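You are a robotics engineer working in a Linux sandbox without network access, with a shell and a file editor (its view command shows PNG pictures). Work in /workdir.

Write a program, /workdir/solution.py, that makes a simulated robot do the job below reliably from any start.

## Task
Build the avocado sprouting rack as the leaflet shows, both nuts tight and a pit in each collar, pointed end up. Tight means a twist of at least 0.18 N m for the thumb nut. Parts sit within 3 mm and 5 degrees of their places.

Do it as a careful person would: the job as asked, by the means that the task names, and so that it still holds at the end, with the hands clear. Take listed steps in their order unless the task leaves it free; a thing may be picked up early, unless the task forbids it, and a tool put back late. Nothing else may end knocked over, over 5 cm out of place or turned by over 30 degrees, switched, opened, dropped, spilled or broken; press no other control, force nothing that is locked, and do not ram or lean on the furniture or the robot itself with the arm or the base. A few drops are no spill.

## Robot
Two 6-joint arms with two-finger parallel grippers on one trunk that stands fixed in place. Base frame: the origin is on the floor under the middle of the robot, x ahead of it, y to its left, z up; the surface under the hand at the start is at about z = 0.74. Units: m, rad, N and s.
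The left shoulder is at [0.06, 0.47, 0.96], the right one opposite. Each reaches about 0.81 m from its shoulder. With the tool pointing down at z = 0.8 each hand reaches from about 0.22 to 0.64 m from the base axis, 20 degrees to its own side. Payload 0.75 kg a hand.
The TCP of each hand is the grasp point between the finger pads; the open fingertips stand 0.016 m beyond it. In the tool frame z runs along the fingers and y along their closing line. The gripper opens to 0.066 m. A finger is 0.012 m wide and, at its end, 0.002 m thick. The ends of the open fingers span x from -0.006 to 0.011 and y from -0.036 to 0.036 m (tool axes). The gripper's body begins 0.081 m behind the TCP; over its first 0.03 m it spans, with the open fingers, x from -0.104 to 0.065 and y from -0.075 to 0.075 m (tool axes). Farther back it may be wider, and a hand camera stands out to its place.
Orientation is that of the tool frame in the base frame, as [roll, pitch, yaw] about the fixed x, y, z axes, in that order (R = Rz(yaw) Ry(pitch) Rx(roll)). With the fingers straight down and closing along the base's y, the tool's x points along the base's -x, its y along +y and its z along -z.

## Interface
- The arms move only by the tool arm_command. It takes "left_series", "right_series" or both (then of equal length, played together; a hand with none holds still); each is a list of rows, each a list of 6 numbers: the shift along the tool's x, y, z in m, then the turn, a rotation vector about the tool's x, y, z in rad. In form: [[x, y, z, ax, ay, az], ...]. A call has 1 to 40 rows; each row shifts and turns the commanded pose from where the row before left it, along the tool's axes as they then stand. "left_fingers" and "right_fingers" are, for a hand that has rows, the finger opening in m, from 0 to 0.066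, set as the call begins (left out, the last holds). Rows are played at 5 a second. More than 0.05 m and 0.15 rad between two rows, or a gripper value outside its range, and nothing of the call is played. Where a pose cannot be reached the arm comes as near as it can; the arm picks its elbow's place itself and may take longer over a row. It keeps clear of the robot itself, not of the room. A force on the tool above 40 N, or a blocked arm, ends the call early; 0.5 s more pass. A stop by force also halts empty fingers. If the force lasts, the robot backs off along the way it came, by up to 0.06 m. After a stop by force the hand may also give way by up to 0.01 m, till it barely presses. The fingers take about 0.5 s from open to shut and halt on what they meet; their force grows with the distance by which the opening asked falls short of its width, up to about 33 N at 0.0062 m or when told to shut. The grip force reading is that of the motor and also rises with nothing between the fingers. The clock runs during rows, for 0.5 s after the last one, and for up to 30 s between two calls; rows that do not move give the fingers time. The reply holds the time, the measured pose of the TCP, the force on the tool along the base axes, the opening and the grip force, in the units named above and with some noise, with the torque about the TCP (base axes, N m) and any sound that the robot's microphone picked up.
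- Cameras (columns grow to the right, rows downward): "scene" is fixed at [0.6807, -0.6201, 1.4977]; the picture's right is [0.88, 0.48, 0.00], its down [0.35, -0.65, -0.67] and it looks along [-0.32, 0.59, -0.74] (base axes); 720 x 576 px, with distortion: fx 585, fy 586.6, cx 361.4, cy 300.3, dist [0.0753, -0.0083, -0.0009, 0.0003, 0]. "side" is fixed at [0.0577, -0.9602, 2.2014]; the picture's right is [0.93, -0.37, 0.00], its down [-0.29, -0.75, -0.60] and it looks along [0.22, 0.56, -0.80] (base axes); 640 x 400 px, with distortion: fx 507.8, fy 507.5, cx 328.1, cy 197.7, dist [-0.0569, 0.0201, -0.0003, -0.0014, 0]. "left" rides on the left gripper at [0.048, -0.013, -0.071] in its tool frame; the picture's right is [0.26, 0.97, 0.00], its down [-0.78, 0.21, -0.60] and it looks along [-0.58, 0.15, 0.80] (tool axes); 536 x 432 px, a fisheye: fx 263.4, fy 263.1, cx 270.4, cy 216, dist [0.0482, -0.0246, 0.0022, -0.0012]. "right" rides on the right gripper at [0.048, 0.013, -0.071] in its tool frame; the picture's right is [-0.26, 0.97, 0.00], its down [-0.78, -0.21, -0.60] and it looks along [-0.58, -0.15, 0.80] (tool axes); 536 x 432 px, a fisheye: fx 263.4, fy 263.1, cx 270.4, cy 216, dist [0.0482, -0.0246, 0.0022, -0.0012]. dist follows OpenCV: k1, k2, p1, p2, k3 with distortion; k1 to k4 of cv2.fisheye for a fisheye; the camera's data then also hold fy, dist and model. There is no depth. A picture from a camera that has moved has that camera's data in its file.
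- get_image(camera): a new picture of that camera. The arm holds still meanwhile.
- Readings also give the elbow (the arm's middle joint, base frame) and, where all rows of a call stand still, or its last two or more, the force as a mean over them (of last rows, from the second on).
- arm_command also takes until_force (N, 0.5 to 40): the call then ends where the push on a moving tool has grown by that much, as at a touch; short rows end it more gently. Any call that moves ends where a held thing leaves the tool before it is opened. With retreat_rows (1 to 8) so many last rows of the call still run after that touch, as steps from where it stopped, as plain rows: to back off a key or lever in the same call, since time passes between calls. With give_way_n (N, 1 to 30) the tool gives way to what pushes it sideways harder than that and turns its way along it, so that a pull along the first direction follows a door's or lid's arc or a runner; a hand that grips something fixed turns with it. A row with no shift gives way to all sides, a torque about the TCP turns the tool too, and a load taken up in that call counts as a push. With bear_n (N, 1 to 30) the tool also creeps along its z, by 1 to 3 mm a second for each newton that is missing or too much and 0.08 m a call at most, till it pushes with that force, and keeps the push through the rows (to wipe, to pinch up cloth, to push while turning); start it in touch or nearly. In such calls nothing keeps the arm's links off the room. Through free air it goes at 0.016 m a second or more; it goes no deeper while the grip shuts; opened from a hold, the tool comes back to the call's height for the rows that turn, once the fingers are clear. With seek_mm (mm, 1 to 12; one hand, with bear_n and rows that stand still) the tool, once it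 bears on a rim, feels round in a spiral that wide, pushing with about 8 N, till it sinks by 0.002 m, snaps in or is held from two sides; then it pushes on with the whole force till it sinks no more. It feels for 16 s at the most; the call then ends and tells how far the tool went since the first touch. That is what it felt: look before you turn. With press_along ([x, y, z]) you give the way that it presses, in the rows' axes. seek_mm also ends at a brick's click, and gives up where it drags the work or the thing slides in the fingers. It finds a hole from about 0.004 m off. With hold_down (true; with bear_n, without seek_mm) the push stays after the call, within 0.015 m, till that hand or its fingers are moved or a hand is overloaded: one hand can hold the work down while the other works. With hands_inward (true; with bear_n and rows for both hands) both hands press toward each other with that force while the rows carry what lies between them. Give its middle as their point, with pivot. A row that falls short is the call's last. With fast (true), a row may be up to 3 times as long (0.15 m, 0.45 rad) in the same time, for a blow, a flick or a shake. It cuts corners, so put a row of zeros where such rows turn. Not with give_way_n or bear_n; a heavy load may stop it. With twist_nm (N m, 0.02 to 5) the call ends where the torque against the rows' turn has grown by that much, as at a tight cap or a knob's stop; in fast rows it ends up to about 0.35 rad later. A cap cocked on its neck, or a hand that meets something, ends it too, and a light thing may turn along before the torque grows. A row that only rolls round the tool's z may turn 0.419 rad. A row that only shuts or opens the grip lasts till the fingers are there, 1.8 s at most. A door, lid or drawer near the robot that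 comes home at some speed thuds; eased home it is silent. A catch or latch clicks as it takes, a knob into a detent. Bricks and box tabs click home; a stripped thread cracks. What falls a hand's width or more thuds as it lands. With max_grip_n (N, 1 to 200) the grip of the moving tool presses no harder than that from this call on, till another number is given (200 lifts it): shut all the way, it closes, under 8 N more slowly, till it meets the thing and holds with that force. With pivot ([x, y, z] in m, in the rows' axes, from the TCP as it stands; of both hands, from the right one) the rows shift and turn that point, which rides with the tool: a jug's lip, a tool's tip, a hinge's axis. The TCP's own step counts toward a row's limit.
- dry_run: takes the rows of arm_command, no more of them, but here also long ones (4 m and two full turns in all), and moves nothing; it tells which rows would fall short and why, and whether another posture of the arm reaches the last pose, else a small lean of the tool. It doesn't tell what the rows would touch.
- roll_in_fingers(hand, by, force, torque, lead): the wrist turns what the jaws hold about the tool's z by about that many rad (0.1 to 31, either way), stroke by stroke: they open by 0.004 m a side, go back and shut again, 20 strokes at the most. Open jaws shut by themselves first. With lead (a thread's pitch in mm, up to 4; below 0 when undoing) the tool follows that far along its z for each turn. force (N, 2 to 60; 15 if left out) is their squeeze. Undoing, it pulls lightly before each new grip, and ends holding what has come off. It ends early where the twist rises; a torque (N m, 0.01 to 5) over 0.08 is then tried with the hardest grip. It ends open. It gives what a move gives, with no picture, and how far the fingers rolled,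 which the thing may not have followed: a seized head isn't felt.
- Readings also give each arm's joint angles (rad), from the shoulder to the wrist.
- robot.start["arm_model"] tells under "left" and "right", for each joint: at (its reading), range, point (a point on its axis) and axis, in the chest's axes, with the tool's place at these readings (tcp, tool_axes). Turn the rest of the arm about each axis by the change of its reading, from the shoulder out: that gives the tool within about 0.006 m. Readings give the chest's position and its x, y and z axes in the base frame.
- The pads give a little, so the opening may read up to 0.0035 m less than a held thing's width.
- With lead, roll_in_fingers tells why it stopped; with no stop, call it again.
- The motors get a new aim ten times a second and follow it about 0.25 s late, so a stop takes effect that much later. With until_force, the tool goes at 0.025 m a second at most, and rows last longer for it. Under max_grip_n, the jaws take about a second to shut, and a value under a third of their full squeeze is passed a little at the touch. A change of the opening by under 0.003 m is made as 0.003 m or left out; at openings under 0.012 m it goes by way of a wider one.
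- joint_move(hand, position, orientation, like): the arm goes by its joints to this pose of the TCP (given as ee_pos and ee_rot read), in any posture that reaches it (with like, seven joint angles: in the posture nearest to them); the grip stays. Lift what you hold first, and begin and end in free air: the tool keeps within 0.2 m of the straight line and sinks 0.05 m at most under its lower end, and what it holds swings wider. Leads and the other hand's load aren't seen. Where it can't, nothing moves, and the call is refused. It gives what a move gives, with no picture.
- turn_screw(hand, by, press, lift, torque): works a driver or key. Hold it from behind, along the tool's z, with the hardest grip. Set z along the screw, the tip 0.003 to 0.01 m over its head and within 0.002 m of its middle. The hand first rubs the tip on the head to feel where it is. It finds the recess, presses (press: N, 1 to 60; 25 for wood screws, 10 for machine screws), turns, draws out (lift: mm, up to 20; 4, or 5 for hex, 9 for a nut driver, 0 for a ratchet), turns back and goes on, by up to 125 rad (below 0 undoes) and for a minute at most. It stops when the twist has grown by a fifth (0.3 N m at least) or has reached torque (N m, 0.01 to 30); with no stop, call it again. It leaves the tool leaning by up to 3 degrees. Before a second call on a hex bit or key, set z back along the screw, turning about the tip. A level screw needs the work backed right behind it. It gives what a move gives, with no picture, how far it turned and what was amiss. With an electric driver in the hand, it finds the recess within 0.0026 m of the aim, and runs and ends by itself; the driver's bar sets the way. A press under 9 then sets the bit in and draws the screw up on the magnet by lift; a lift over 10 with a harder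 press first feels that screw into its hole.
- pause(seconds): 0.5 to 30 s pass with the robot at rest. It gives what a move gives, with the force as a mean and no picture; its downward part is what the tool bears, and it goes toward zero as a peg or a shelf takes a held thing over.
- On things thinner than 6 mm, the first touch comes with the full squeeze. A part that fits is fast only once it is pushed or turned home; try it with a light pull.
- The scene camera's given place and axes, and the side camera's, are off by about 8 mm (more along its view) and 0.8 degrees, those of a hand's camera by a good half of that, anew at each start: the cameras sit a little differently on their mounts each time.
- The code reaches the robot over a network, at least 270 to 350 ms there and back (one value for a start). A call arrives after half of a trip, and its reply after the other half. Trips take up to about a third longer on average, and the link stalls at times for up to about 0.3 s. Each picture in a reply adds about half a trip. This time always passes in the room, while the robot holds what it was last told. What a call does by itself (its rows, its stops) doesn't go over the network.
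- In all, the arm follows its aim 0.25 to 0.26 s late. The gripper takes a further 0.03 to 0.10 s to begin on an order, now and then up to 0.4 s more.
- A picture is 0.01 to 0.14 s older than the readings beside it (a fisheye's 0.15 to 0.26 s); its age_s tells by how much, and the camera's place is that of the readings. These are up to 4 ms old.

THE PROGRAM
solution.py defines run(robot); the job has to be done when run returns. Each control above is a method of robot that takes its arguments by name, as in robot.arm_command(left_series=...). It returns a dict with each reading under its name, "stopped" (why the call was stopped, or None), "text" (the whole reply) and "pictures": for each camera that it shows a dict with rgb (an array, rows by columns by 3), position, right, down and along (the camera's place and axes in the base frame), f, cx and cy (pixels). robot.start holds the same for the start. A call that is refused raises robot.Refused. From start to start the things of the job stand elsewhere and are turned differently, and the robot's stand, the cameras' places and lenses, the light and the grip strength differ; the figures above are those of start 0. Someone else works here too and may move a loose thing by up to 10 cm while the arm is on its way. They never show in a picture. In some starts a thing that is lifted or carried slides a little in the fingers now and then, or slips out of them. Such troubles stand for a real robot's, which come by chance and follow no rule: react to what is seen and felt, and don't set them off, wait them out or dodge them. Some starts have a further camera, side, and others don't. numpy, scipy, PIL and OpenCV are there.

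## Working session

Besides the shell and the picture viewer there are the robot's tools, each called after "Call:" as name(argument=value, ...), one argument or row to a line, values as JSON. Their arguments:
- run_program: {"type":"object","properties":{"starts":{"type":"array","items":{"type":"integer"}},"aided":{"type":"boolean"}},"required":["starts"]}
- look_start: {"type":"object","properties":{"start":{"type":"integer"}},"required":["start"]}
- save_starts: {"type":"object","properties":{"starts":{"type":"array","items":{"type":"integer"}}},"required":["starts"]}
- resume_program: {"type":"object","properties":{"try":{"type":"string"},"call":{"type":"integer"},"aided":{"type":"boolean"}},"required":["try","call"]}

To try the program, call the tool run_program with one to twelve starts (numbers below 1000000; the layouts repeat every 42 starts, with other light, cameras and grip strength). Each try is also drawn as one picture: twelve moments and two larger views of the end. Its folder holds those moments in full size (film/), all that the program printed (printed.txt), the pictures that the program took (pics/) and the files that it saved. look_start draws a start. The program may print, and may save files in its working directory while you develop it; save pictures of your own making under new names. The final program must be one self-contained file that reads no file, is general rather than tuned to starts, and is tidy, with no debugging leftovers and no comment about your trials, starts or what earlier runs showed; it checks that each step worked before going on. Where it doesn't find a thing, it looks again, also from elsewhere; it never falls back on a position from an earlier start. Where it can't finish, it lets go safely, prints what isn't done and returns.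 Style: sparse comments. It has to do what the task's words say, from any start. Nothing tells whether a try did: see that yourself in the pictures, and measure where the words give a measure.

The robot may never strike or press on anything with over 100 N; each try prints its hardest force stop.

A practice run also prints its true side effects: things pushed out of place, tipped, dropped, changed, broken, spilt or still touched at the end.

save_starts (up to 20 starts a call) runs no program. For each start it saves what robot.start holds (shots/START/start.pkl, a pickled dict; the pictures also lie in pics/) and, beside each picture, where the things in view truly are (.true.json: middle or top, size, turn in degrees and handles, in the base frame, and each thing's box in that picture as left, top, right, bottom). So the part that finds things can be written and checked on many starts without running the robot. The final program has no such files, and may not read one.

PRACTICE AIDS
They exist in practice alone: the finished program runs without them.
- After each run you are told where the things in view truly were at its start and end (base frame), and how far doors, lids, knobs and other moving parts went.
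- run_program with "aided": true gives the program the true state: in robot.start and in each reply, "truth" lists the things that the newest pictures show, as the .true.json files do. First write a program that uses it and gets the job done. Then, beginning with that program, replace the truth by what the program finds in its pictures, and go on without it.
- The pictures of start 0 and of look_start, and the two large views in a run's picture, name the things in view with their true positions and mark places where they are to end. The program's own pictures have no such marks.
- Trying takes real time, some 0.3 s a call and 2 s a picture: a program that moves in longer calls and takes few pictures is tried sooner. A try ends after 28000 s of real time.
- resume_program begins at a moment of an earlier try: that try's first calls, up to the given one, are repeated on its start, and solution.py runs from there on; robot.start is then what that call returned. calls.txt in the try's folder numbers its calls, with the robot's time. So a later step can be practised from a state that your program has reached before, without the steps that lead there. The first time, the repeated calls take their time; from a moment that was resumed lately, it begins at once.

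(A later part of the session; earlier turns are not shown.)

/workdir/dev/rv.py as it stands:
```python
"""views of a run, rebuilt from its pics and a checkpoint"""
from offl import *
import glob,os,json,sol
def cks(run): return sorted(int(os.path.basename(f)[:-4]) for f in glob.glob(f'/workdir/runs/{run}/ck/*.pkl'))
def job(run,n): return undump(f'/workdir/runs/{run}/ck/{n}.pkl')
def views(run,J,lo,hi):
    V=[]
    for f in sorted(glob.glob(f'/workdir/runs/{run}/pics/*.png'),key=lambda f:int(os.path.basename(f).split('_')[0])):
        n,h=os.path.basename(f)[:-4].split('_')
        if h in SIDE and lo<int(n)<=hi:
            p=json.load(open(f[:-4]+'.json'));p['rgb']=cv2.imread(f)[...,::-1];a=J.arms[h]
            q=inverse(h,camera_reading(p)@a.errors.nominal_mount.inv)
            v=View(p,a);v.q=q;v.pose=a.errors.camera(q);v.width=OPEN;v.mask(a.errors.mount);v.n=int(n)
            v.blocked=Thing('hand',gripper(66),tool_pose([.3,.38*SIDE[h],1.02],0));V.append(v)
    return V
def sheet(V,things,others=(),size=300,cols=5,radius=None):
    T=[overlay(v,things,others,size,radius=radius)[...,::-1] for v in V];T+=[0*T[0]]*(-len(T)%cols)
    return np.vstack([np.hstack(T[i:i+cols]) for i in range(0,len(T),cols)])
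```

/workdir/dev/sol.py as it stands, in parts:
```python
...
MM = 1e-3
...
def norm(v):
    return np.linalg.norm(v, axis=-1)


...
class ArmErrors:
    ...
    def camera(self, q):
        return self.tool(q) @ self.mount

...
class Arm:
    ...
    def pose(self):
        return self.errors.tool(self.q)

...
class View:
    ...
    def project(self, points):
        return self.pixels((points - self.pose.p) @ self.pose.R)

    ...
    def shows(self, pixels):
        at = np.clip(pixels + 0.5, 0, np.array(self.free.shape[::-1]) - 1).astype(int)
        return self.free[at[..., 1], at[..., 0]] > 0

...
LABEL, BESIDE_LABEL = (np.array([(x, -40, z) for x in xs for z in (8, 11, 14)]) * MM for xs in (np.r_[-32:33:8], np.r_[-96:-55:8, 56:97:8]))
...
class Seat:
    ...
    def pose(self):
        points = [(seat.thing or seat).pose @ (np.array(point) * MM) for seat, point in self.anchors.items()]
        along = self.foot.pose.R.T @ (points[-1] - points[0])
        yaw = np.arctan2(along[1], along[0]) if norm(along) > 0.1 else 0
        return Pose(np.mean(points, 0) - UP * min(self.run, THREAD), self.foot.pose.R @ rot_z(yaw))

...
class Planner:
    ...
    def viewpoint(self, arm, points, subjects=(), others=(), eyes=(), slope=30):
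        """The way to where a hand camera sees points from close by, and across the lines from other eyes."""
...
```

Call:
run_program(
  starts=[62,64,69,104,106,111,63,72,60,57,56,65],
  aided=true,
)

```text
start 62: the program ran to its end; ended at 2233 s after 974 calls; force stops 0; side effects: none; picture: runs/036_start62/film.png
truly, at the start (base frame, m): slate rack base middle [0.463, 0.013, 0.751], turned 100.0 degrees; walnut rail middle [0.592, 0.015, 0.746], turned -92.0 degrees; rack post middle [0.44, -0.243, 0.797], turned -88.0 degrees; rack post middle [0.443, -0.323, 0.797], turned -88.0 degrees; glass vase middle [0.52, -0.237, 0.799], turned 2.0 degrees; yellow pit collar middle [0.55, 0.284, 0.754], turned 3.0 degrees; avocado pit middle [0.392, 0.36, 0.766], turned 3.0 degrees; glass vase middle [0.523, -0.322, 0.799], turned 2.0 degrees; blue pit collar middle [0.386, 0.275, 0.754], turned 3.0 degrees; avocado pit middle [0.467, 0.365, 0.766], turned 3.0 degrees; glass vase middle [0.605, -0.234, 0.799], turned 2.0 degrees; white pit collar middle [0.631, 0.305, 0.754], turned -146.0 degrees; avocado pit middle [0.541, 0.369, 0.766], turned 3.0 degrees; glass vase middle [0.608, -0.319, 0.799], turned 2.0 degrees; red pit collar middle [0.468, 0.28, 0.754], turned 3.0 degrees; avocado pit middle [0.616, 0.373, 0.766], turned 3.0 degrees
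truly, at the end (base frame, m): slate rack base middle [0.462, 0.013, 0.751], turned 100.0 degrees; walnut rail middle [0.463, 0.014, 0.828], turned -80.0 degrees; rack post middle [0.435, 0.163, 0.795], turned 8.0 degrees; rack post middle [0.49, -0.136, 0.795], turned -82.0 degrees; glass vase middle [0.444, 0.111, 0.811], turned 66.0 degrees; yellow pit collar middle [0.48, -0.083, 0.868], turned -63.0 degrees; avocado pit middle [0.468, -0.019, 0.889], turned -75.0 degrees; glass vase middle [0.469, -0.019, 0.811], turned 38.0 degrees; blue pit collar middle [0.468, -0.019, 0.868], turned 47.0 degrees; avocado pit middle [0.457, 0.046, 0.889], turned -45.0 degrees; glass vase middle [0.456, 0.046, 0.811], turned 45.0 degrees; white pit collar middle [0.457, 0.046, 0.868], turned 179.0 degrees; avocado pit middle [0.443, 0.111, 0.889], turned -30.0 degrees; glass vase middle [0.48, -0.084, 0.811], turned 46.0 degrees; red pit collar middle [0.443, 0.111, 0.868], turned -3.0 degrees; avocado pit middle [0.48, -0.083, 0.889], turned -91.0 degrees
Trouble: the base's label is not made out.
Trouble: the base's label is not made out.
The rack is built.

start 64: the program ran to its end; ended at 2104 s after 937 calls; force stops 0; side effects: none; picture: runs/036_start64/film.png
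truly, at the start (base frame, m): slate rack base middle [0.448, -0.136, 0.751], turned 94.0 degrees; walnut rail middle [0.552, -0.134, 0.746], turned -92.0 degrees; rack post middle [0.384, -0.402, 0.797], turned -91.0 degrees; rack post middle [0.383, -0.482, 0.797], turned -91.0 degrees; glass vase middle [0.464, -0.4, 0.799], turned -1.0 degrees; yellow pit collar middle [0.499, 0.138, 0.754], turned 4.0 degrees; avocado pit middle [0.34, 0.213, 0.766], turned 4.0 degrees; glass vase middle [0.463, -0.485, 0.799], turned -1.0 degrees; blue pit collar middle [0.335, 0.127, 0.754], turned 4.0 degrees; avocado pit middle [0.415, 0.218, 0.766], turned 4.0 degrees; glass vase middle [0.574, -0.399, 0.799], turned 168.0 degrees; white pit collar middle [0.59, 0.111, 0.754], turned 39.0 degrees; avocado pit middle [0.49, 0.222, 0.766], turned 4.0 degrees; glass vase middle [0.548, -0.486, 0.799], turned -1.0 degrees; red pit collar middle [0.417, 0.133, 0.754], turned 4.0 degrees; avocado pit middle [0.565, 0.227, 0.766], turned 4.0 degrees
truly, at the end (base frame, m): slate rack base middle [0.448, -0.136, 0.751], turned 94.0 degrees; walnut rail middle [0.448, -0.135, 0.828], turned -86.0 degrees; rack post middle [0.437, 0.016, 0.795], turned 92.0 degrees; rack post middle [0.46, -0.287, 0.795], turned -88.0 degrees; glass vase middle [0.442, -0.037, 0.811], turned 17.0 degrees; yellow pit collar middle [0.457, -0.235, 0.868], turned 4.0 degrees; avocado pit middle [0.442, -0.038, 0.889], turned 52.0 degrees; glass vase middle [0.451, -0.169, 0.811], turned 83.0 degrees; blue pit collar middle [0.451, -0.169, 0.868], turned 19.0 degrees; avocado pit middle [0.447, -0.103, 0.889], turned -86.0 degrees; glass vase middle [0.446, -0.103, 0.811], turned -140.0 degrees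; white pit collar middle [0.447, -0.103, 0.868], turned 4.0 degrees; avocado pit middle [0.451, -0.169, 0.889], turned -66.0 degrees; glass vase middle [0.457, -0.234, 0.811], turned 64.0 degrees; red pit collar middle [0.442, -0.038, 0.868], turned 37.0 degrees; avocado pit middle [0.457, -0.235, 0.889], turned -69.0 degrees
The rack is built.

start 69: the program ran to its end; ended at 2218 s after 929 calls; force stops 0; side effects: none; picture: runs/036_start69/film.png
truly, at the start (base frame, m): slate rack base middle [0.437, -0.063, 0.751], turned 77.0 degrees; walnut rail middle [0.607, -0.062, 0.746], turned -73.0 degrees; rack post middle [0.441, -0.333, 0.797], turned -92.0 degrees; rack post middle [0.438, -0.413, 0.797], turned -92.0 degrees; glass vase middle [0.521, -0.333, 0.799], turned -2.0 degrees; yellow pit collar middle [0.523, 0.201, 0.754], turned -4.0 degrees; avocado pit middle [0.375, 0.295, 0.766], turned -4.0 degrees; glass vase middle [0.518, -0.418, 0.799], turned -2.0 degrees; blue pit collar middle [0.359, 0.211, 0.754], turned -4.0 degrees; avocado pit middle [0.45, 0.291, 0.766], turned -4.0 degrees; glass vase middle [0.606, -0.335, 0.799], turned -2.0 degrees; white pit collar middle [0.605, 0.196, 0.754], turned -4.0 degrees; avocado pit middle [0.525, 0.286, 0.766], turned -4.0 degrees; glass vase middle [0.603, -0.42, 0.799], turned -2.0 degrees; red pit collar middle [0.441, 0.206, 0.754], turned -4.0 degrees; avocado pit middle [0.6, 0.281, 0.766], turned -4.0 degrees
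truly, at the end (base frame, m): slate rack base middle [0.437, -0.063, 0.751], turned 77.0 degrees; walnut rail middle [0.437, -0.064, 0.828], turned -103.0 degrees; rack post middle [0.47, 0.085, 0.795], turned 77.0 degrees; rack post middle [0.404, -0.211, 0.795], turned -15.0 degrees; glass vase middle [0.459, 0.034, 0.811], turned 62.0 degrees; yellow pit collar middle [0.415, -0.161, 0.868], turned -75.0 degrees; avocado pit middle [0.46, 0.035, 0.889], turned -75.0 degrees; glass vase middle [0.431, -0.095, 0.811], turned 42.0 degrees; blue pit collar middle [0.431, -0.094, 0.868], turned -85.0 degrees; avocado pit middle [0.446, -0.031, 0.889], turned -85.0 degrees; glass vase middle [0.445, -0.032, 0.811], turned 32.0 degrees; white pit collar middle [0.446, -0.031, 0.868], turned -56.0 degrees; avocado pit middle [0.431, -0.094, 0.889], turned -22.0 degrees; glass vase middle [0.415, -0.16, 0.811], turned 34.0 degrees; red pit collar middle [0.46, 0.035, 0.868], turned -8.0 degrees; avocado pit middle [0.415, -0.161, 0.889], turned -75.0 degrees
Trouble: the base's label is not made out.
Trouble: the base's label is not made out.
The rack is built.

start 104: the program ran to its end; ended at 2412 s after 1085 calls; force stops 0; side effects: none; picture: runs/036_start104/film.png
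truly, at the start (base frame, m): slate rack base middle [0.463, 0.013, 0.751], turned 100.0 degrees; walnut rail middle [0.592, 0.015, 0.746], turned -92.0 degrees; rack post middle [0.44, -0.243, 0.797], turned -88.0 degrees; rack post middle [0.443, -0.323, 0.797], turned -88.0 degrees; glass vase middle [0.52, -0.237, 0.799], turned 2.0 degrees; yellow pit collar middle [0.55, 0.284, 0.754], turned 3.0 degrees; avocado pit middle [0.392, 0.36, 0.766], turned 3.0 degrees; glass vase middle [0.523, -0.322, 0.799], turned 2.0 degrees; blue pit collar middle [0.386, 0.275, 0.754], turned 3.0 degrees; avocado pit middle [0.467, 0.365, 0.766], turned 3.0 degrees; glass vase middle [0.605, -0.234, 0.799], turned 2.0 degrees; white pit collar middle [0.631, 0.305, 0.754], turned -146.0 degrees; avocado pit middle [0.541, 0.369, 0.766], turned 3.0 degrees; glass vase middle [0.608, -0.319, 0.799], turned 2.0 degrees; red pit collar middle [0.468, 0.28, 0.754], turned 3.0 degrees; avocado pit middle [0.616, 0.373, 0.766], turned 3.0 degrees
truly, at the end (base frame, m): slate rack base middle [0.462, 0.013, 0.751], turned 100.0 degrees; walnut rail middle [0.463, 0.013, 0.828], turned -80.0 degrees; rack post middle [0.435, 0.163, 0.795], turned 8.0 degrees; rack post middle [0.49, -0.137, 0.795], turned -82.0 degrees; glass vase middle [0.445, 0.111, 0.811], turned 71.0 degrees; yellow pit collar middle [0.481, -0.084, 0.868], turned -61.0 degrees; avocado pit middle [0.469, -0.017, 0.889], turned -91.0 degrees; glass vase middle [0.469, -0.018, 0.811], turned 42.0 degrees; blue pit collar middle [0.469, -0.017, 0.868], turned 30.0 degrees; avocado pit middle [0.455, 0.046, 0.889], turned -44.0 degrees; glass vase middle [0.456, 0.046, 0.811], turned 47.0 degrees; white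 pit collar middle [0.455, 0.046, 0.868], turned -178.0 degrees; avocado pit middle [0.445, 0.112, 0.889], turned -33.0 degrees; glass vase middle [0.481, -0.084, 0.811], turned 47.0 degrees; red pit collar middle [0.445, 0.112, 0.868], turned -4.0 degrees; avocado pit middle [0.481, -0.084, 0.889], turned 4.0 degrees
Trouble: the rail is not where it should be.
Trouble: the base's label is not made out.
Trouble: the base's label is not made out.
The rack is built.

start 106: the program ran to its end; ended at 2176 s after 937 calls; force stops 0; side effects: none; picture: runs/036_start106/film.png
truly, at the start (base frame, m): slate rack base middle [0.448, -0.136, 0.751], turned 94.0 degrees; walnut rail middle [0.552, -0.134, 0.746], turned -92.0 degrees; rack post middle [0.384, -0.402, 0.797], turned -91.0 degrees; rack post middle [0.383, -0.482, 0.797], turned -91.0 degrees; glass vase middle [0.464, -0.4, 0.799], turned -1.0 degrees; yellow pit collar middle [0.499, 0.138, 0.754], turned 4.0 degrees; avocado pit middle [0.34, 0.213, 0.766], turned 4.0 degrees; glass vase middle [0.463, -0.485, 0.799], turned -1.0 degrees; blue pit collar middle [0.335, 0.127, 0.754], turned 4.0 degrees; avocado pit middle [0.415, 0.218, 0.766], turned 4.0 degrees; glass vase middle [0.574, -0.399, 0.799], turned 168.0 degrees; white pit collar middle [0.59, 0.111, 0.754], turned 39.0 degrees; avocado pit middle [0.49, 0.222, 0.766], turned 4.0 degrees; glass vase middle [0.548, -0.486, 0.799], turned -1.0 degrees; red pit collar middle [0.417, 0.133, 0.754], turned 4.0 degrees; avocado pit middle [0.565, 0.227, 0.766], turned 4.0 degrees
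truly, at the end (base frame, m): slate rack base middle [0.448, -0.136, 0.751], turned 94.0 degrees; walnut rail middle [0.448, -0.135, 0.828], turned -86.0 degrees; rack post middle [0.437, 0.016, 0.795], turned 93.0 degrees; rack post middle [0.46, -0.287, 0.795], turned -88.0 degrees; glass vase middle [0.441, -0.036, 0.811], turned 11.0 degrees; yellow pit collar middle [0.454, -0.234, 0.868], turned -10.0 degrees; avocado pit middle [0.442, -0.036, 0.889], turned 53.0 degrees; glass vase middle [0.451, -0.169, 0.811], turned 49.0 degrees; blue pit collar middle [0.45, -0.169, 0.868], turned 8.0 degrees; avocado pit middle [0.445, -0.103, 0.889], turned -97.0 degrees; glass vase middle [0.445, -0.103, 0.811], turned -153.0 degrees; white pit collar middle [0.445, -0.103, 0.868], turned -6.0 degrees; avocado pit middle [0.45, -0.169, 0.889], turned -42.0 degrees; glass vase middle [0.455, -0.234, 0.811], turned 68.0 degrees; red pit collar middle [0.442, -0.036, 0.868], turned 39.0 degrees; avocado pit middle [0.454, -0.234, 0.889], turned -99.0 degrees
Trouble: the pit is not where it should be.
The rack is built.

start 111: the program ran to its end; ended at 2269 s after 980 calls; force stops 0; side effects: none; picture: runs/036_start111/film.png
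truly, at the start (base frame, m): slate rack base middle [0.437, -0.064, 0.751], turned 77.0 degrees; walnut rail middle [0.607, -0.062, 0.746], turned -73.0 degrees; rack post middle [0.44, -0.333, 0.797], turned -92.0 degrees; rack post middle [0.438, -0.413, 0.797], turned -92.0 degrees; glass vase middle [0.521, -0.333, 0.799], turned -2.0 degrees; yellow pit collar middle [0.523, 0.201, 0.754], turned -4.0 degrees; avocado pit middle [0.375, 0.295, 0.766], turned -4.0 degrees; glass vase middle [0.518, -0.418, 0.799], turned -2.0 degrees; blue pit collar middle [0.359, 0.211, 0.754], turned -4.0 degrees; avocado pit middle [0.45, 0.29, 0.766], turned -4.0 degrees; glass vase middle [0.606, -0.335, 0.799], turned -2.0 degrees; white pit collar middle [0.605, 0.195, 0.754], turned -4.0 degrees; avocado pit middle [0.525, 0.286, 0.766], turned -4.0 degrees; glass vase middle [0.603, -0.42, 0.799], turned -2.0 degrees; red pit collar middle [0.441, 0.206, 0.754], turned -4.0 degrees; avocado pit middle [0.6, 0.281, 0.766], turned -4.0 degrees
truly, at the end (base frame, m): slate rack base middle [0.437, -0.063, 0.751], turned 77.0 degrees; walnut rail middle [0.437, -0.063, 0.828], turned -103.0 degrees; rack post middle [0.471, 0.085, 0.795], turned 76.0 degrees; rack post middle [0.404, -0.212, 0.795], turned -15.0 degrees; glass vase middle [0.46, 0.033, 0.811], turned 64.0 degrees; yellow pit collar middle [0.415, -0.162, 0.868], turned -178.0 degrees; avocado pit middle [0.461, 0.033, 0.889], turned -71.0 degrees; glass vase middle [0.431, -0.095, 0.811], turned 49.0 degrees; blue pit collar middle [0.43, -0.094, 0.868], turned -83.0 degrees; avocado pit middle [0.444, -0.031, 0.889], turned 18.0 degrees; glass vase middle [0.444, -0.031, 0.811], turned 41.0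 degrees; white pit collar middle [0.444, -0.031, 0.868], turned -41.0 degrees; avocado pit middle [0.43, -0.094, 0.889], turned -24.0 degrees; glass vase middle [0.415, -0.161, 0.811], turned 35.0 degrees; red pit collar middle [0.461, 0.033, 0.868], turned -13.0 degrees; avocado pit middle [0.414, -0.162, 0.889], turned -36.0 degrees
Trouble: the base's label is not made out.
Trouble: the base's label is not made out.
Trouble: the pit is not where it should be.
The rack is built.

start 63: the program ran to its end; ended at 2170 s after 928 calls; force stops 0; side effects: none; picture: runs/036_start63/film.png
truly, at the start (base frame, m): slate rack base middle [0.387, -0.125, 0.751], turned -94.0 degrees; walnut rail middle [0.555, -0.13, 0.746], turned -92.0 degrees; rack post middle [0.368, -0.382, 0.797], turned -89.0 degrees; rack post middle [0.369, -0.462, 0.797], turned -89.0 degrees; glass vase middle [0.448, -0.379, 0.799], turned 1.0 degrees; yellow pit collar middle [0.494, 0.146, 0.754], turned -1.0 degrees; avocado pit middle [0.342, 0.233, 0.766], turned -1.0 degrees; glass vase middle [0.449, -0.464, 0.799], turned 1.0 degrees; blue pit collar middle [0.33, 0.148, 0.754], turned -1.0 degrees; avocado pit middle [0.417, 0.232, 0.766], turned -1.0 degrees; glass vase middle [0.533, -0.378, 0.799], turned 1.0 degrees; white pit collar middle [0.576, 0.145, 0.754], turned -1.0 degrees; avocado pit middle [0.492, 0.231, 0.766], turned -1.0 degrees; glass vase middle [0.534, -0.463, 0.799], turned 1.0 degrees; red pit collar middle [0.412, 0.147, 0.754], turned -1.0 degrees; avocado pit middle [0.567, 0.23, 0.766], turned -1.0 degrees
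truly, at the end (base frame, m): slate rack base middle [0.387, -0.126, 0.751], turned -94.0 degrees; walnut rail middle [0.387, -0.125, 0.828], turned -94.0 degrees; rack post middle [0.398, 0.026, 0.795], turned -7.0 degrees; rack post middle [0.375, -0.277, 0.795], turned -97.0 degrees; glass vase middle [0.395, -0.027, 0.811], turned 41.0 degrees; yellow pit collar middle [0.395, -0.027, 0.868], turned -4.0 degrees; avocado pit middle [0.385, -0.157, 0.889], turned -53.0 degrees; glass vase middle [0.385, -0.158, 0.811], turned 40.0 degrees; blue pit collar middle [0.389, -0.092, 0.868], turned -67.0 degrees; avocado pit middle [0.389, -0.092, 0.889], turned -81.0 degrees; glass vase middle [0.39, -0.092, 0.811], turned 48.0 degrees; white pit collar middle [0.385, -0.157, 0.868], turned -68.0 degrees; avocado pit middle [0.395, -0.027, 0.889], turned -51.0 degrees; glass vase middle [0.379, -0.224, 0.811], turned 59.0 degrees; red pit collar middle [0.38, -0.224, 0.868], turned -69.0 degrees; avocado pit middle [0.38, -0.224, 0.889], turned -67.0 degrees
Trouble: the base's label is not made out.
Trouble: the base's label is not made out.
The rack is built.

start 72: the program ran to its end; ended at 2075 s after 895 calls; force stops 0; side effects: none; picture: runs/036_start72/film.png
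truly, at the start (base frame, m): slate rack base middle [0.392, 0.011, 0.751], turned -92.0 degrees; walnut rail middle [0.554, 0.045, 0.746], turned -71.0 degrees; rack post middle [0.396, -0.252, 0.797], turned -89.0 degrees; rack post middle [0.397, -0.332, 0.797], turned -89.0 degrees; glass vase middle [0.476, -0.248, 0.799], turned 1.0 degrees; yellow pit collar middle [0.494, 0.298, 0.754], turned 2.0 degrees; avocado pit middle [0.337, 0.377, 0.766], turned 2.0 degrees; glass vase middle [0.477, -0.333, 0.799], turned 1.0 degrees; blue pit collar middle [0.33, 0.291, 0.754], turned 2.0 degrees; avocado pit middle [0.412, 0.38, 0.766], turned 2.0 degrees; glass vase middle [0.561, -0.247, 0.799], turned 1.0 degrees; white pit collar middle [0.575, 0.301, 0.754], turned 2.0 degrees; avocado pit middle [0.487, 0.383, 0.766], turned 2.0 degrees; glass vase middle [0.562, -0.332, 0.799], turned 1.0 degrees; red pit collar middle [0.412, 0.295, 0.754], turned 2.0 degrees; avocado pit middle [0.562, 0.386, 0.766], turned 2.0 degrees
truly, at the end (base frame, m): slate rack base middle [0.392, 0.011, 0.751], turned -92.0 degrees; walnut rail middle [0.393, 0.011, 0.828], turned -92.0 degrees; rack post middle [0.397, 0.162, 0.795], turned 86.0 degrees; rack post middle [0.388, -0.141, 0.795], turned -4.0 degrees; glass vase middle [0.395, 0.11, 0.811], turned 68.0 degrees; yellow pit collar middle [0.394, 0.111, 0.868], turned -29.0 degrees; avocado pit middle [0.391, -0.021, 0.889], turned -120.0 degrees; glass vase middle [0.391, -0.022, 0.811], turned 42.0 degrees; blue pit collar middle [0.395, 0.043, 0.868], turned -15.0 degrees; avocado pit middle [0.395, 0.043, 0.889], turned 16.0 degrees; glass vase middle [0.394, 0.043, 0.811], turned 59.0 degrees; white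 pit collar middle [0.391, -0.021, 0.868], turned -46.0 degrees; avocado pit middle [0.394, 0.111, 0.889], turned -30.0 degrees; glass vase middle [0.39, -0.088, 0.811], turned 35.0 degrees; red pit collar middle [0.39, -0.087, 0.868], turned 33.0 degrees; avocado pit middle [0.39, -0.087, 0.889], turned -88.0 degrees
Trouble: the right arm stopped in row 4 (right hand): the held thing left the tool; the commanded pose is now the measured one.
Trouble: the base's label is not made out.
The rack is built.

start 60: the program ran to its end; ended at 2094 s after 866 calls; force stops 0; side effects: none; picture: runs/036_start60/film.png
truly, at the start (base frame, m): slate rack base middle [0.386, 0.03, 0.751], turned -90.0 degrees; walnut rail middle [0.551, 0.022, 0.746], turned -90.0 degrees; rack post middle [0.393, -0.238, 0.797], turned -86.0 degrees; rack post middle [0.399, -0.317, 0.797], turned -86.0 degrees; glass vase middle [0.472, -0.229, 0.799], turned 4.0 degrees; yellow pit collar middle [0.501, 0.278, 0.754], turned 0.0 degrees; avocado pit middle [0.347, 0.362, 0.766], turned 0.0 degrees; glass vase middle [0.479, -0.314, 0.799], turned 4.0 degrees; blue pit collar middle [0.337, 0.276, 0.754], turned 0.0 degrees; avocado pit middle [0.422, 0.362, 0.766], turned 0.0 degrees; glass vase middle [0.557, -0.223, 0.799], turned 4.0 degrees; white pit collar middle [0.583, 0.278, 0.754], turned 0.0 degrees; avocado pit middle [0.497, 0.363, 0.766], turned 0.0 degrees; glass vase middle [0.564, -0.307, 0.799], turned 4.0 degrees; red pit collar middle [0.419, 0.277, 0.754], turned 0.0 degrees; avocado pit middle [0.572, 0.363, 0.766], turned 0.0 degrees
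truly, at the end (base frame, m): slate rack base middle [0.386, 0.03, 0.751], turned -90.0 degrees; walnut rail middle [0.386, 0.03, 0.828], turned -90.0 degrees; rack post middle [0.385, 0.182, 0.795], turned 88.0 degrees; rack post middle [0.387, -0.122, 0.795], turned -2.0 degrees; glass vase middle [0.385, 0.129, 0.811], turned 79.0 degrees; yellow pit collar middle [0.384, 0.13, 0.868], turned -38.0 degrees; avocado pit middle [0.386, 0.064, 0.889], turned -29.0 degrees; glass vase middle [0.386, -0.003, 0.811], turned 47.0 degrees; blue pit collar middle [0.386, 0.064, 0.868], turned -44.0 degrees; avocado pit middle [0.387, -0.003, 0.889], turned -75.0 degrees; glass vase middle [0.385, 0.064, 0.811], turned 21.0 degrees; white pit collar middle [0.387, -0.003, 0.868], turned -43.0 degrees; avocado pit middle [0.384, 0.13, 0.889], turned -30.0 degrees; glass vase middle [0.387, -0.07, 0.811], turned 44.0 degrees; red pit collar middle [0.388, -0.07, 0.868], turned 30.0 degrees; avocado pit middle [0.388, -0.07, 0.889], turned -16.0 degrees
Trouble: the nut is not where it should be.
Trouble: the base's label is not made out.
The rack is built.

start 57: the program ran to its end; ended at 2637 s after 1105 calls; force stops 0; side effects: none; picture: runs/036_start57/film.png
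truly, at the start (base frame, m): slate rack base middle [0.552, -0.088, 0.751], turned -86.0 degrees; walnut rail middle [0.649, -0.09, 0.746], turned -90.0 degrees; rack post middle [0.495, -0.345, 0.797], turned -91.0 degrees; rack post middle [0.494, -0.425, 0.797], turned -91.0 degrees; glass vase middle [0.575, -0.343, 0.799], turned -1.0 degrees; yellow pit collar middle [0.575, 0.194, 0.754], turned 0.0 degrees; avocado pit middle [0.421, 0.28, 0.766], turned 0.0 degrees; glass vase middle [0.574, -0.428, 0.799], turned -1.0 degrees; blue pit collar middle [0.411, 0.195, 0.754], turned 0.0 degrees; avocado pit middle [0.496, 0.279, 0.766], turned 0.0 degrees; glass vase middle [0.66, -0.345, 0.799], turned -1.0 degrees; white pit collar middle [0.657, 0.194, 0.754], turned 0.0 degrees; avocado pit middle [0.571, 0.279, 0.766], turned 0.0 degrees; glass vase middle [0.659, -0.43, 0.799], turned -1.0 degrees; red pit collar middle [0.493, 0.194, 0.754], turned 0.0 degrees; avocado pit middle [0.646, 0.279, 0.766], turned 0.0 degrees
truly, at the end (base frame, m): slate rack base middle [0.468, -0.068, 0.751], turned -86.0 degrees; walnut rail middle [0.469, -0.068, 0.828], turned -86.0 degrees; rack post middle [0.458, 0.084, 0.795], turned 2.0 degrees; rack post middle [0.479, -0.219, 0.795], turned -88.0 degrees; glass vase middle [0.462, 0.031, 0.811], turned 56.0 degrees; yellow pit collar middle [0.463, 0.03, 0.868], turned -11.0 degrees; avocado pit middle [0.475, -0.166, 0.889], turned 79.0 degrees; glass vase middle [0.471, -0.1, 0.811], turned 35.0 degrees; blue pit collar middle [0.467, -0.035, 0.868], turned 71.0 degrees; avocado pit middle [0.467, -0.035, 0.889], turned -85.0 degrees; glass vase middle [0.466, -0.035, 0.811], turned 32.0 degrees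; white pit collar middle [0.472, -0.1, 0.868], turned -45.0 degrees; avocado pit middle [0.472, -0.099, 0.889], turned -88.0 degrees; glass vase middle [0.475, -0.167, 0.811], turned 41.0 degrees; red pit collar middle [0.475, -0.166, 0.868], turned 63.0 degrees; avocado pit middle [0.463, 0.03, 0.889], turned -28.0 degrees
Trouble: the base is not where it should be.
Trouble: the left arm stopped in row 7 (left hand): the held thing left the tool; the commanded pose is now the measured one.
Trouble: the left arm stopped in row 7 (left hand): the held thing left the tool; the commanded pose is now the measured one.
Trouble: the right arm falls short of a pose.
Trouble: the pit is not where it should be.
The rack is built.

start 56: the program ran to its end; ended at 2154 s after 944 calls; force stops 0; side effects: none; picture: runs/036_start56/film.png
truly, at the start (base frame, m): slate rack base middle [0.503, -0.03, 0.751], turned -88.0 degrees; walnut rail middle [0.604, -0.046, 0.746], turned -87.0 degrees; rack post middle [0.447, -0.302, 0.797], turned -86.0 degrees; rack post middle [0.452, -0.382, 0.797], turned -86.0 degrees; glass vase middle [0.527, -0.295, 0.799], turned 4.0 degrees; yellow pit collar middle [0.527, 0.221, 0.754], turned -1.0 degrees; avocado pit middle [0.375, 0.309, 0.766], turned -1.0 degrees; glass vase middle [0.532, -0.379, 0.799], turned 4.0 degrees; blue pit collar middle [0.363, 0.225, 0.754], turned -1.0 degrees; avocado pit middle [0.45, 0.308, 0.766], turned -1.0 degrees; glass vase middle [0.611, -0.289, 0.799], turned 4.0 degrees; white pit collar middle [0.609, 0.218, 0.754], turned -1.0 degrees; avocado pit middle [0.525, 0.306, 0.766], turned -1.0 degrees; glass vase middle [0.617, -0.374, 0.799], turned 4.0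 degrees; red pit collar middle [0.445, 0.223, 0.754], turned -1.0 degrees; avocado pit middle [0.6, 0.304, 0.766], turned -1.0 degrees
truly, at the end (base frame, m): slate rack base middle [0.503, -0.029, 0.751], turned -88.0 degrees; walnut rail middle [0.503, -0.03, 0.828], turned -88.0 degrees; rack post middle [0.497, 0.123, 0.795], turned 92.0 degrees; rack post middle [0.509, -0.181, 0.795], turned -90.0 degrees; glass vase middle [0.5, 0.069, 0.811], turned 64.0 degrees; yellow pit collar middle [0.5, 0.07, 0.868], turned -5.0 degrees; avocado pit middle [0.509, -0.129, 0.889], turned -42.0 degrees; glass vase middle [0.504, -0.062, 0.811], turned 39.0 degrees; blue pit collar middle [0.503, 0.004, 0.868], turned 47.0 degrees; avocado pit middle [0.504, -0.061, 0.889], turned 48.0 degrees; glass vase middle [0.502, 0.003, 0.811], turned 30.0 degrees; white pit collar middle [0.504, -0.061, 0.868], turned -63.0 degrees; avocado pit middle [0.503, 0.004, 0.889], turned -64.0 degrees; glass vase middle [0.508, -0.128, 0.811], turned 38.0 degrees; red pit collar middle [0.509, -0.129, 0.868], turned -14.0 degrees; avocado pit middle [0.5, 0.07, 0.889], turned -24.0 degrees
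Trouble: the base's label is not made out.
Trouble: the red collar is not where it should be.
The rack is built.

start 65: the program ran to its end; ended at 2148 s after 954 calls; force stops 0; side effects: none; picture: runs/036_start65/film.png
truly, at the start (base frame, m): slate rack base middle [0.508, -0.026, 0.751], turned -92.0 degrees; walnut rail middle [0.623, -0.04, 0.746], turned -90.0 degrees; rack post middle [0.474, -0.299, 0.797], turned -91.0 degrees; rack post middle [0.473, -0.379, 0.797], turned -91.0 degrees; glass vase middle [0.554, -0.298, 0.799], turned -1.0 degrees; yellow pit collar middle [0.583, 0.244, 0.754], turned -64.0 degrees; avocado pit middle [0.432, 0.313, 0.766], turned 2.0 degrees; glass vase middle [0.553, -0.383, 0.799], turned -1.0 degrees; blue pit collar middle [0.425, 0.228, 0.754], turned 2.0 degrees; avocado pit middle [0.507, 0.316, 0.766], turned 2.0 degrees; glass vase middle [0.639, -0.298, 0.799], turned -1.0 degrees; white pit collar middle [0.691, 0.232, 0.754], turned -71.0 degrees; avocado pit middle [0.582, 0.319, 0.766], turned 2.0 degrees; glass vase middle [0.638, -0.383, 0.799], turned -1.0 degrees; red pit collar middle [0.507, 0.231, 0.754], turned 2.0 degrees; avocado pit middle [0.657, 0.321, 0.766], turned 2.0 degrees
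truly, at the end (base frame, m): slate rack base middle [0.508, -0.026, 0.751], turned -92.0 degrees; walnut rail middle [0.508, -0.025, 0.828], turned -92.0 degrees; rack post middle [0.514, 0.126, 0.795], turned 86.0 degrees; rack post middle [0.502, -0.177, 0.795], turned -94.0 degrees; glass vase middle [0.511, 0.074, 0.811], turned 49.0 degrees; yellow pit collar middle [0.51, 0.074, 0.868], turned -100.0 degrees; avocado pit middle [0.507, -0.059, 0.889], turned -88.0 degrees; glass vase middle [0.507, -0.059, 0.811], turned 23.0 degrees; blue pit collar middle [0.51, 0.006, 0.868], turned 31.0 degrees; avocado pit middle [0.51, 0.006, 0.889], turned -72.0 degrees; glass vase middle [0.51, 0.007, 0.811], turned 46.0 degrees; white pit collar middle [0.507, -0.06, 0.868], turned -134.0 degrees; avocado pit middle [0.511, 0.074, 0.889], turned -32.0 degrees; glass vase middle [0.504, -0.124, 0.811], turned 44.0 degrees; red pit collar middle [0.505, -0.125, 0.868], turned -44.0 degrees; avocado pit middle [0.505, -0.125, 0.889], turned -58.0 degrees
The rack is built.
```

```bash
cd /workdir; for d in runs/036_start*; do echo "== $d"; grep -B3 "^label" $d/out.txt | grep "align\|^label" | sed 's/  */ /g' | cut -c1-100; done | head -120
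```

```text
== runs/036_start104
 align 2.5 0.66/296 [ 0.4 -0.4 -0. ] [-0. 0. 0.] [ 0.1 -0.1 0. ]
label left nan facing 0.85 False
 align 2.5 0.63/287 [-0.6 1.3 0.3] [ 0. -0. -0.2] [ 0.4 -0.4 -0. ]
label right nan facing 0.84 False
 align 2.5 0.63/301 [0.7 0.2 0. ] [ 0. -0. 0.3] [ 0.1 -0.5 -0.2]
label left nan facing 0.84 False
 align 2.5 0.60/276 [0.1 0.7 0.2] [-0. -0. -0.3] [ 0.6 -0.2 -0.1]
label right nan facing 0.84 False
 align 2.5 0.65/301 [ 0.5 -1.1 0.8] [ 0. -0. 0.3] [-0.2 1. -0.8]
label left nan facing 0.85 False
 align 2.5 0.67/314 [-0.4 1. -0.1] [ 0. 0. -0.1] [ 0.2 -0.1 0. ]
label right -0.0 facing 0.84 False
== runs/036_start106
 align 2.5 0.61/292 [ 1.1 1.8 -0. ] [ 0. 0. -0.3] [-0.1 0.3 0.2]
label right nan facing 0.86 False
 align 2.5 0.62/339 [-0.3 -3.7 -1.3] [-0. 0. 0.1] [0.8 1.7 0.1]
label left -0.02 facing 0.77 False
== runs/036_start111
 align 2.5 0.48/295 [-6.2 3.6 0.8] [ 0. -0. 0.9] [ 0.5 -0.1 0. ]
label right nan facing 0.83 False
 align 2.5 0.53/314 [ 0.6 -4.7 -3.3] [-0. 0. -1.] [-4.5 2.8 0.7]
label left nan facing 0.86 False
 align 2.5 0.49/290 [-4.8 4. -0.3] [ 0. -0. 0.6] [ 0.3 -0.2 0.6]
label right nan facing 0.84 False
 align 2.5 0.49/282 [-0.2 -3.9 -2.6] [-0. 0. 0.] [-3.6 3.1 0.3]
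label left nan facing 0.86 False
 align 2.5 0.47/283 [-4.2 5.3 -2.6] [ 0. -0. 0.6] [-0. -1.8 3. ]
label right nan facing 0.84 False
 align 2.5 0.51/350 [ 1.7 -0.9 -2.7] [-0. -0. -0.5] [-3.4 2.8 0.3]
label left -0.02 facing 0.86 False
== runs/036_start56
 align 2.5 0.55/311 [-0.3 -0.2 -0.3] [-0. -0. 0.1] [0.1 0.3 0.1]
label right nan facing 0.84 False
 align 2.5 0.53/283 [-0.5 1.4 0.5] [ 0. 0. -0.1] [-0.1 0. -0.1]
label left nan facing 0.86 False
 align 2.5 0.58/335 [ 0.5 -0.5 -0.4] [-0. -0. 0.1] [-0.1 0. -0.1]
label right 1.04 facing 0.82 False
== runs/036_start57
 align 2.5 0.57/284 [-1.2 2.3 0.6] [-0. -0. -0.1] [ 0. -0.3 -0.4]
label right nan facing 0.85 False
 align 2.5 0.58/328 [ 0.7 -0.8 -1. ] [ 0. 0. -0.4] [-1. 1.7 0.1]
label left 0.97 facing 0.8 False
== runs/036_start60
 align 2.5 0.53/286 [-2.7 -1.2 -0.6] [ 0. -0. -0.1] [ 0.2 -0. -0.4]
label left nan facing 0.86 False
 align 2.5 0.47/281 [1.2 2.6 0.6] [-0. 0. 0.3] [-2. -1. -0.8]
label right nan facing 0.87 False
 align 2.5 0.55/287 [-2.5 0.6 -0.6] [-0. 0. -0.2] [ 0.4 -0.3 -0.3]
label left nan facing 0.85 False
 align 2.5 0.47/360 [ 1.4 -0.9 0.7] [-0. -0. 0.7] [-1.7 0.2 -0.7]
label right 1.02 facing 0.81 False
== runs/036_start62
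 align 2.5 0.64/299 [ 1.2 -0. -1.4] [-0. -0. -0.2] [-0. 0.2 0.3]
label left nan facing 0.86 False
 align 2.5 0.66/281 [ 0.1 -1.5 0.8] [-0. 0. -0.2] [ 0.9 0.1 -0.9]
label right nan facing 0.84 False
 align 2.5 0.64/295 [ 0.8 0.5 -0.1] [ 0. -0. -0.2] [-0.3 -0.5 -0.3]
label left nan facing 0.85 False
 align 2.5 0.65/282 [ 0.8 0.3 -0.1] [ 0. -0. -0.1] [ 0.5 0. -0.4]
label right nan facing 0.84 False
 align 2.5 0.63/301 [ 0. -0.3 -0.2] [-0. -0. -0.2] [ 0.2 0.4 -0.2]
label left nan facing 0.84 False
 align 2.5 0.68/321 [0.5 1. 0.3] [ 0. 0. -0.] [ 0.2 0.1 -0.4]
label right -0.02 facing 0.85 False
== runs/036_start63
 align 2.5 0.58/279 [-1.8 0.6 -0.8] [ 0. -0. 0.3] [0.3 0.2 0.2]
label right nan facing 0.86 False
 align 2.5 0.58/293 [-0.2 1.2 0.9] [ 0. 0. -0.8] [-1.3 0.7 -0.4]
label left nan facing 0.84 False
 align 2.5 0.58/282 [-2.1 0.5 -0.3] [-0. 0. 0.2] [ 0.5 0.3 -0.5]
label right nan facing 0.86 False
 align 2.5 0.57/289 [-0.5 2.1 0.8] [ 0. 0. -0.6] [-1.3 0.7 -0.6]
label left nan facing 0.84 False
 align 2.5 0.60/282 [-1.8 1.1 -1.2] [0. 0. 0.3] [-0.1 -0.1 0. ]
label right nan facing 0.86 False
 align 2.5 0.53/439 [ 1.8 -1.1 1.6] [-0. 0. -0.6] [-1.6 0.8 -1. ]
label left 1.0 facing 0.72 False
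== runs/036_start64
 align 2.5 0.60/282 [-0.2 -1.3 -0.9] [ 0. -0. -0.2] [-0.1 0.4 -0.1]
label right nan facing 0.85 False
 align 2.5 0.63/466 [ 1.6 -0.3 -0.5] [ 0. -0. -0.] [-0.3 -0.8 -0.8]
label left 0.02 facing 0.79 False
== runs/036_start65
 align 2.5 0.53/313 [-1.3 0.5 -0.1] [-0. 0. 0.2] [-0.1 -0.1 -0.3]
label right 0.99 facing 0.85 False
== runs/036_start69
 align 2.5 0.50/288 [ 1.8 -0.7 1. ] [-0. 0. -0.] [0.4 0.1 0.4]
label right nan facing 0.85 False
 align 2.5 0.52/314 [ 0.5 2.1 -1.6] [ 0. 0. -0.3] [ 1.7 -0.5 1.1]
label left nan facing 0.87 False
 align 2.5 0.35/289 [-1.6 0.8 1.5] [ 0. -0. -0.7] [ 0.7 0.8 -0.7]
 align 10.0 0.36/289 [-1.9 0.9 1.7] [-0. 0. -0.6] [ 0.7 0.8 -0.7]
label right nan facing 0.86 True
 align 2.5 0.65/291 [ 4.1 0.4 -1. ] [ 0. 0. -0.6] [ 0.7 0.8 -0.7]
label left nan facing 0.87 False
 align 2.5 0.38/287 [-1. 0.7 1.6] [-0. -0. -0.4] [-0.2 0.9 -0.5]
 align 10.0 0.39/287 [-0.8 1.2 1.5] [ 0. -0. -0.7] [-0.2 0.9 -0.5]
label right nan facing 0.84 False
 align 2.5 0.43/323 [-0.2 -0.8 -1.7] [-0. -0. 0.9] [0. 0. 0.]
label left 0.01 facing 0.85 False
== runs/036_start72
 align 2.5 0.56/291 [-1.4 1.5 -0.9] [ 0. -0. -0.2] [ 0.3 0.4 -0.3]
label left nan facing 0.86 False
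 align 2.5 0.57/283 [-0.4 -3.2 1.2] [-0. -0. 0.6] [-0.9 1.5 -0.9]
label right nan facing 0.85 False
 align 2.5 0.58/289 [-1.5 1.9 -0.8] [ 0. -0. -0.1] [ 0.3 0.1 -0.2]
label left nan facing 0.85 False
 align 2.5 0.49/383 [ 0.8 -0.9 1.2] [ 0. -0. -0.] [-1. 1.6 -0.8]
label right 0.97 facing 0.81 False
```

```bash
cd /workdir/dev; cat > g30.py <<'E'
from rv import *
import re
T=[]
for run in ('036_start104','036_start63','036_start111','036_start69'):
    L=open(f'/workdir/runs/{run}/out.txt').read().split('\n');i=[k for k,l in enumerate(L) if l.startswith('label')][0]
    n=[int(l.split()[2]) for l in L[:i] if l.startswith('--- check')][-1];J=job(run,n);v=views(run,J,n,n+8)[0];B=J.scene.base
    im=np.uint8(255*(v.rgb/255)**.7)[...,::-1].copy();im[v.free==0]//=2
    for P,c in ((LABEL,(0,255,0)),(BESIDE_LABEL,(0,0,255))):
        for p in v.project(B.pose@P): cv2.circle(im,np.int32(p),1,c,-1)
    T.append(im)
cv2.imwrite('/workdir/tmp/a.png',np.vstack([np.hstack(T[:2]),np.hstack(T[2:])]))
E
python3 g30.py
```

```text
Traceback (most recent call last):
  File "/workdir/dev/g30.py", line 6, in <module>
    n=[int(l.split()[2]) for l in L[:i] if l.startswith('--- check')][-1];J=job(run,n);v=views(run,J,n,n+8)[0];B=J.scene.base
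                                                                                         ~~~~~~~~~~~~~~~~~~^^^
IndexError: list index out of range
```

View /workdir/tmp/a.png

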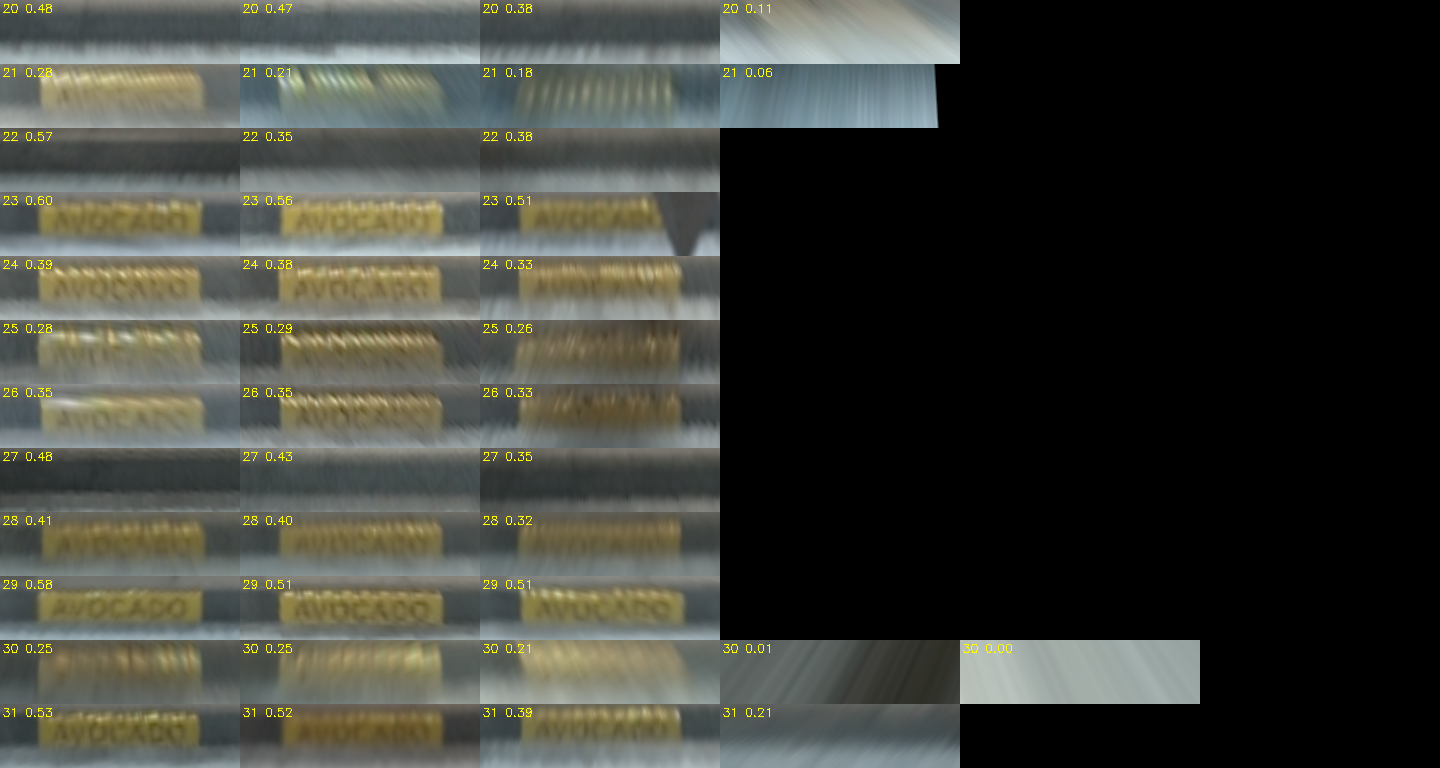

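```bash
cd /workdir/dev; cat > g30.py <<'E'
from rv import *
xs=np.arange(-160,161,8)
for run in ('036_start104','036_start63','036_start111','036_start69','036_start57','036_start60'):
    L=open(f'/workdir/runs/{run}/out.txt').read().split('\n');i=[k for k,l in enumerate(L) if l.startswith('label')][0]
    n=[int(l.split()[2]) for l in L[:i] if l.startswith('--- check')][-1];J=job(run,n);B=J.scene.base;V=views(run,J,0,80)
    for h,a in J.arms.items():
        q=J.planner.viewpoint(a,B.pose@LABEL,(),[],[B.pose@[1,0,0]])[-1];v=[v for v in V if v.hand==h][0];v.pose=a.errors.camera(q)
        s=v.shows(v.project(B.pose@(np.c_[xs,0*xs-40,0*xs+11]*MM)))
        print(run[-3:],h[0],''.join(('L' if abs(x)<40 else '#') if k else '.' for x,k in zip(xs,s)),round(norm(v.pose.p-B.pose@LABEL.mean(0)),2))
E
python3 g30.py
```

```text
104 r ............####LLLLLLLLL##.......####### 0.15
104 l ##########.....#LLLLLLLLL#####........... 0.15
t63 r ..............##LLLLLLLLL#......######### 0.15
t63 l #########.....##LLLLLLLLL###............. 0.15
111 r ..........######LLLLLLLLL......########## 0.15
111 l ############....LLLLLLLLL##.............. 0.15
t69 r ..............##LLLLLLLLL#......######### 0.15
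t69 l ########......##LLLLLLLLL###............. 0.15
t57 r .............###LLLLLLLLL##..........#### 0.15
t57 l ...#############LLLLLLLLL###............. 0.15
t60 r .............###LLLLLLLLL#.......######## 0.15
t60 l ######.........#LLLLLLLLL##.............. 0.15
```

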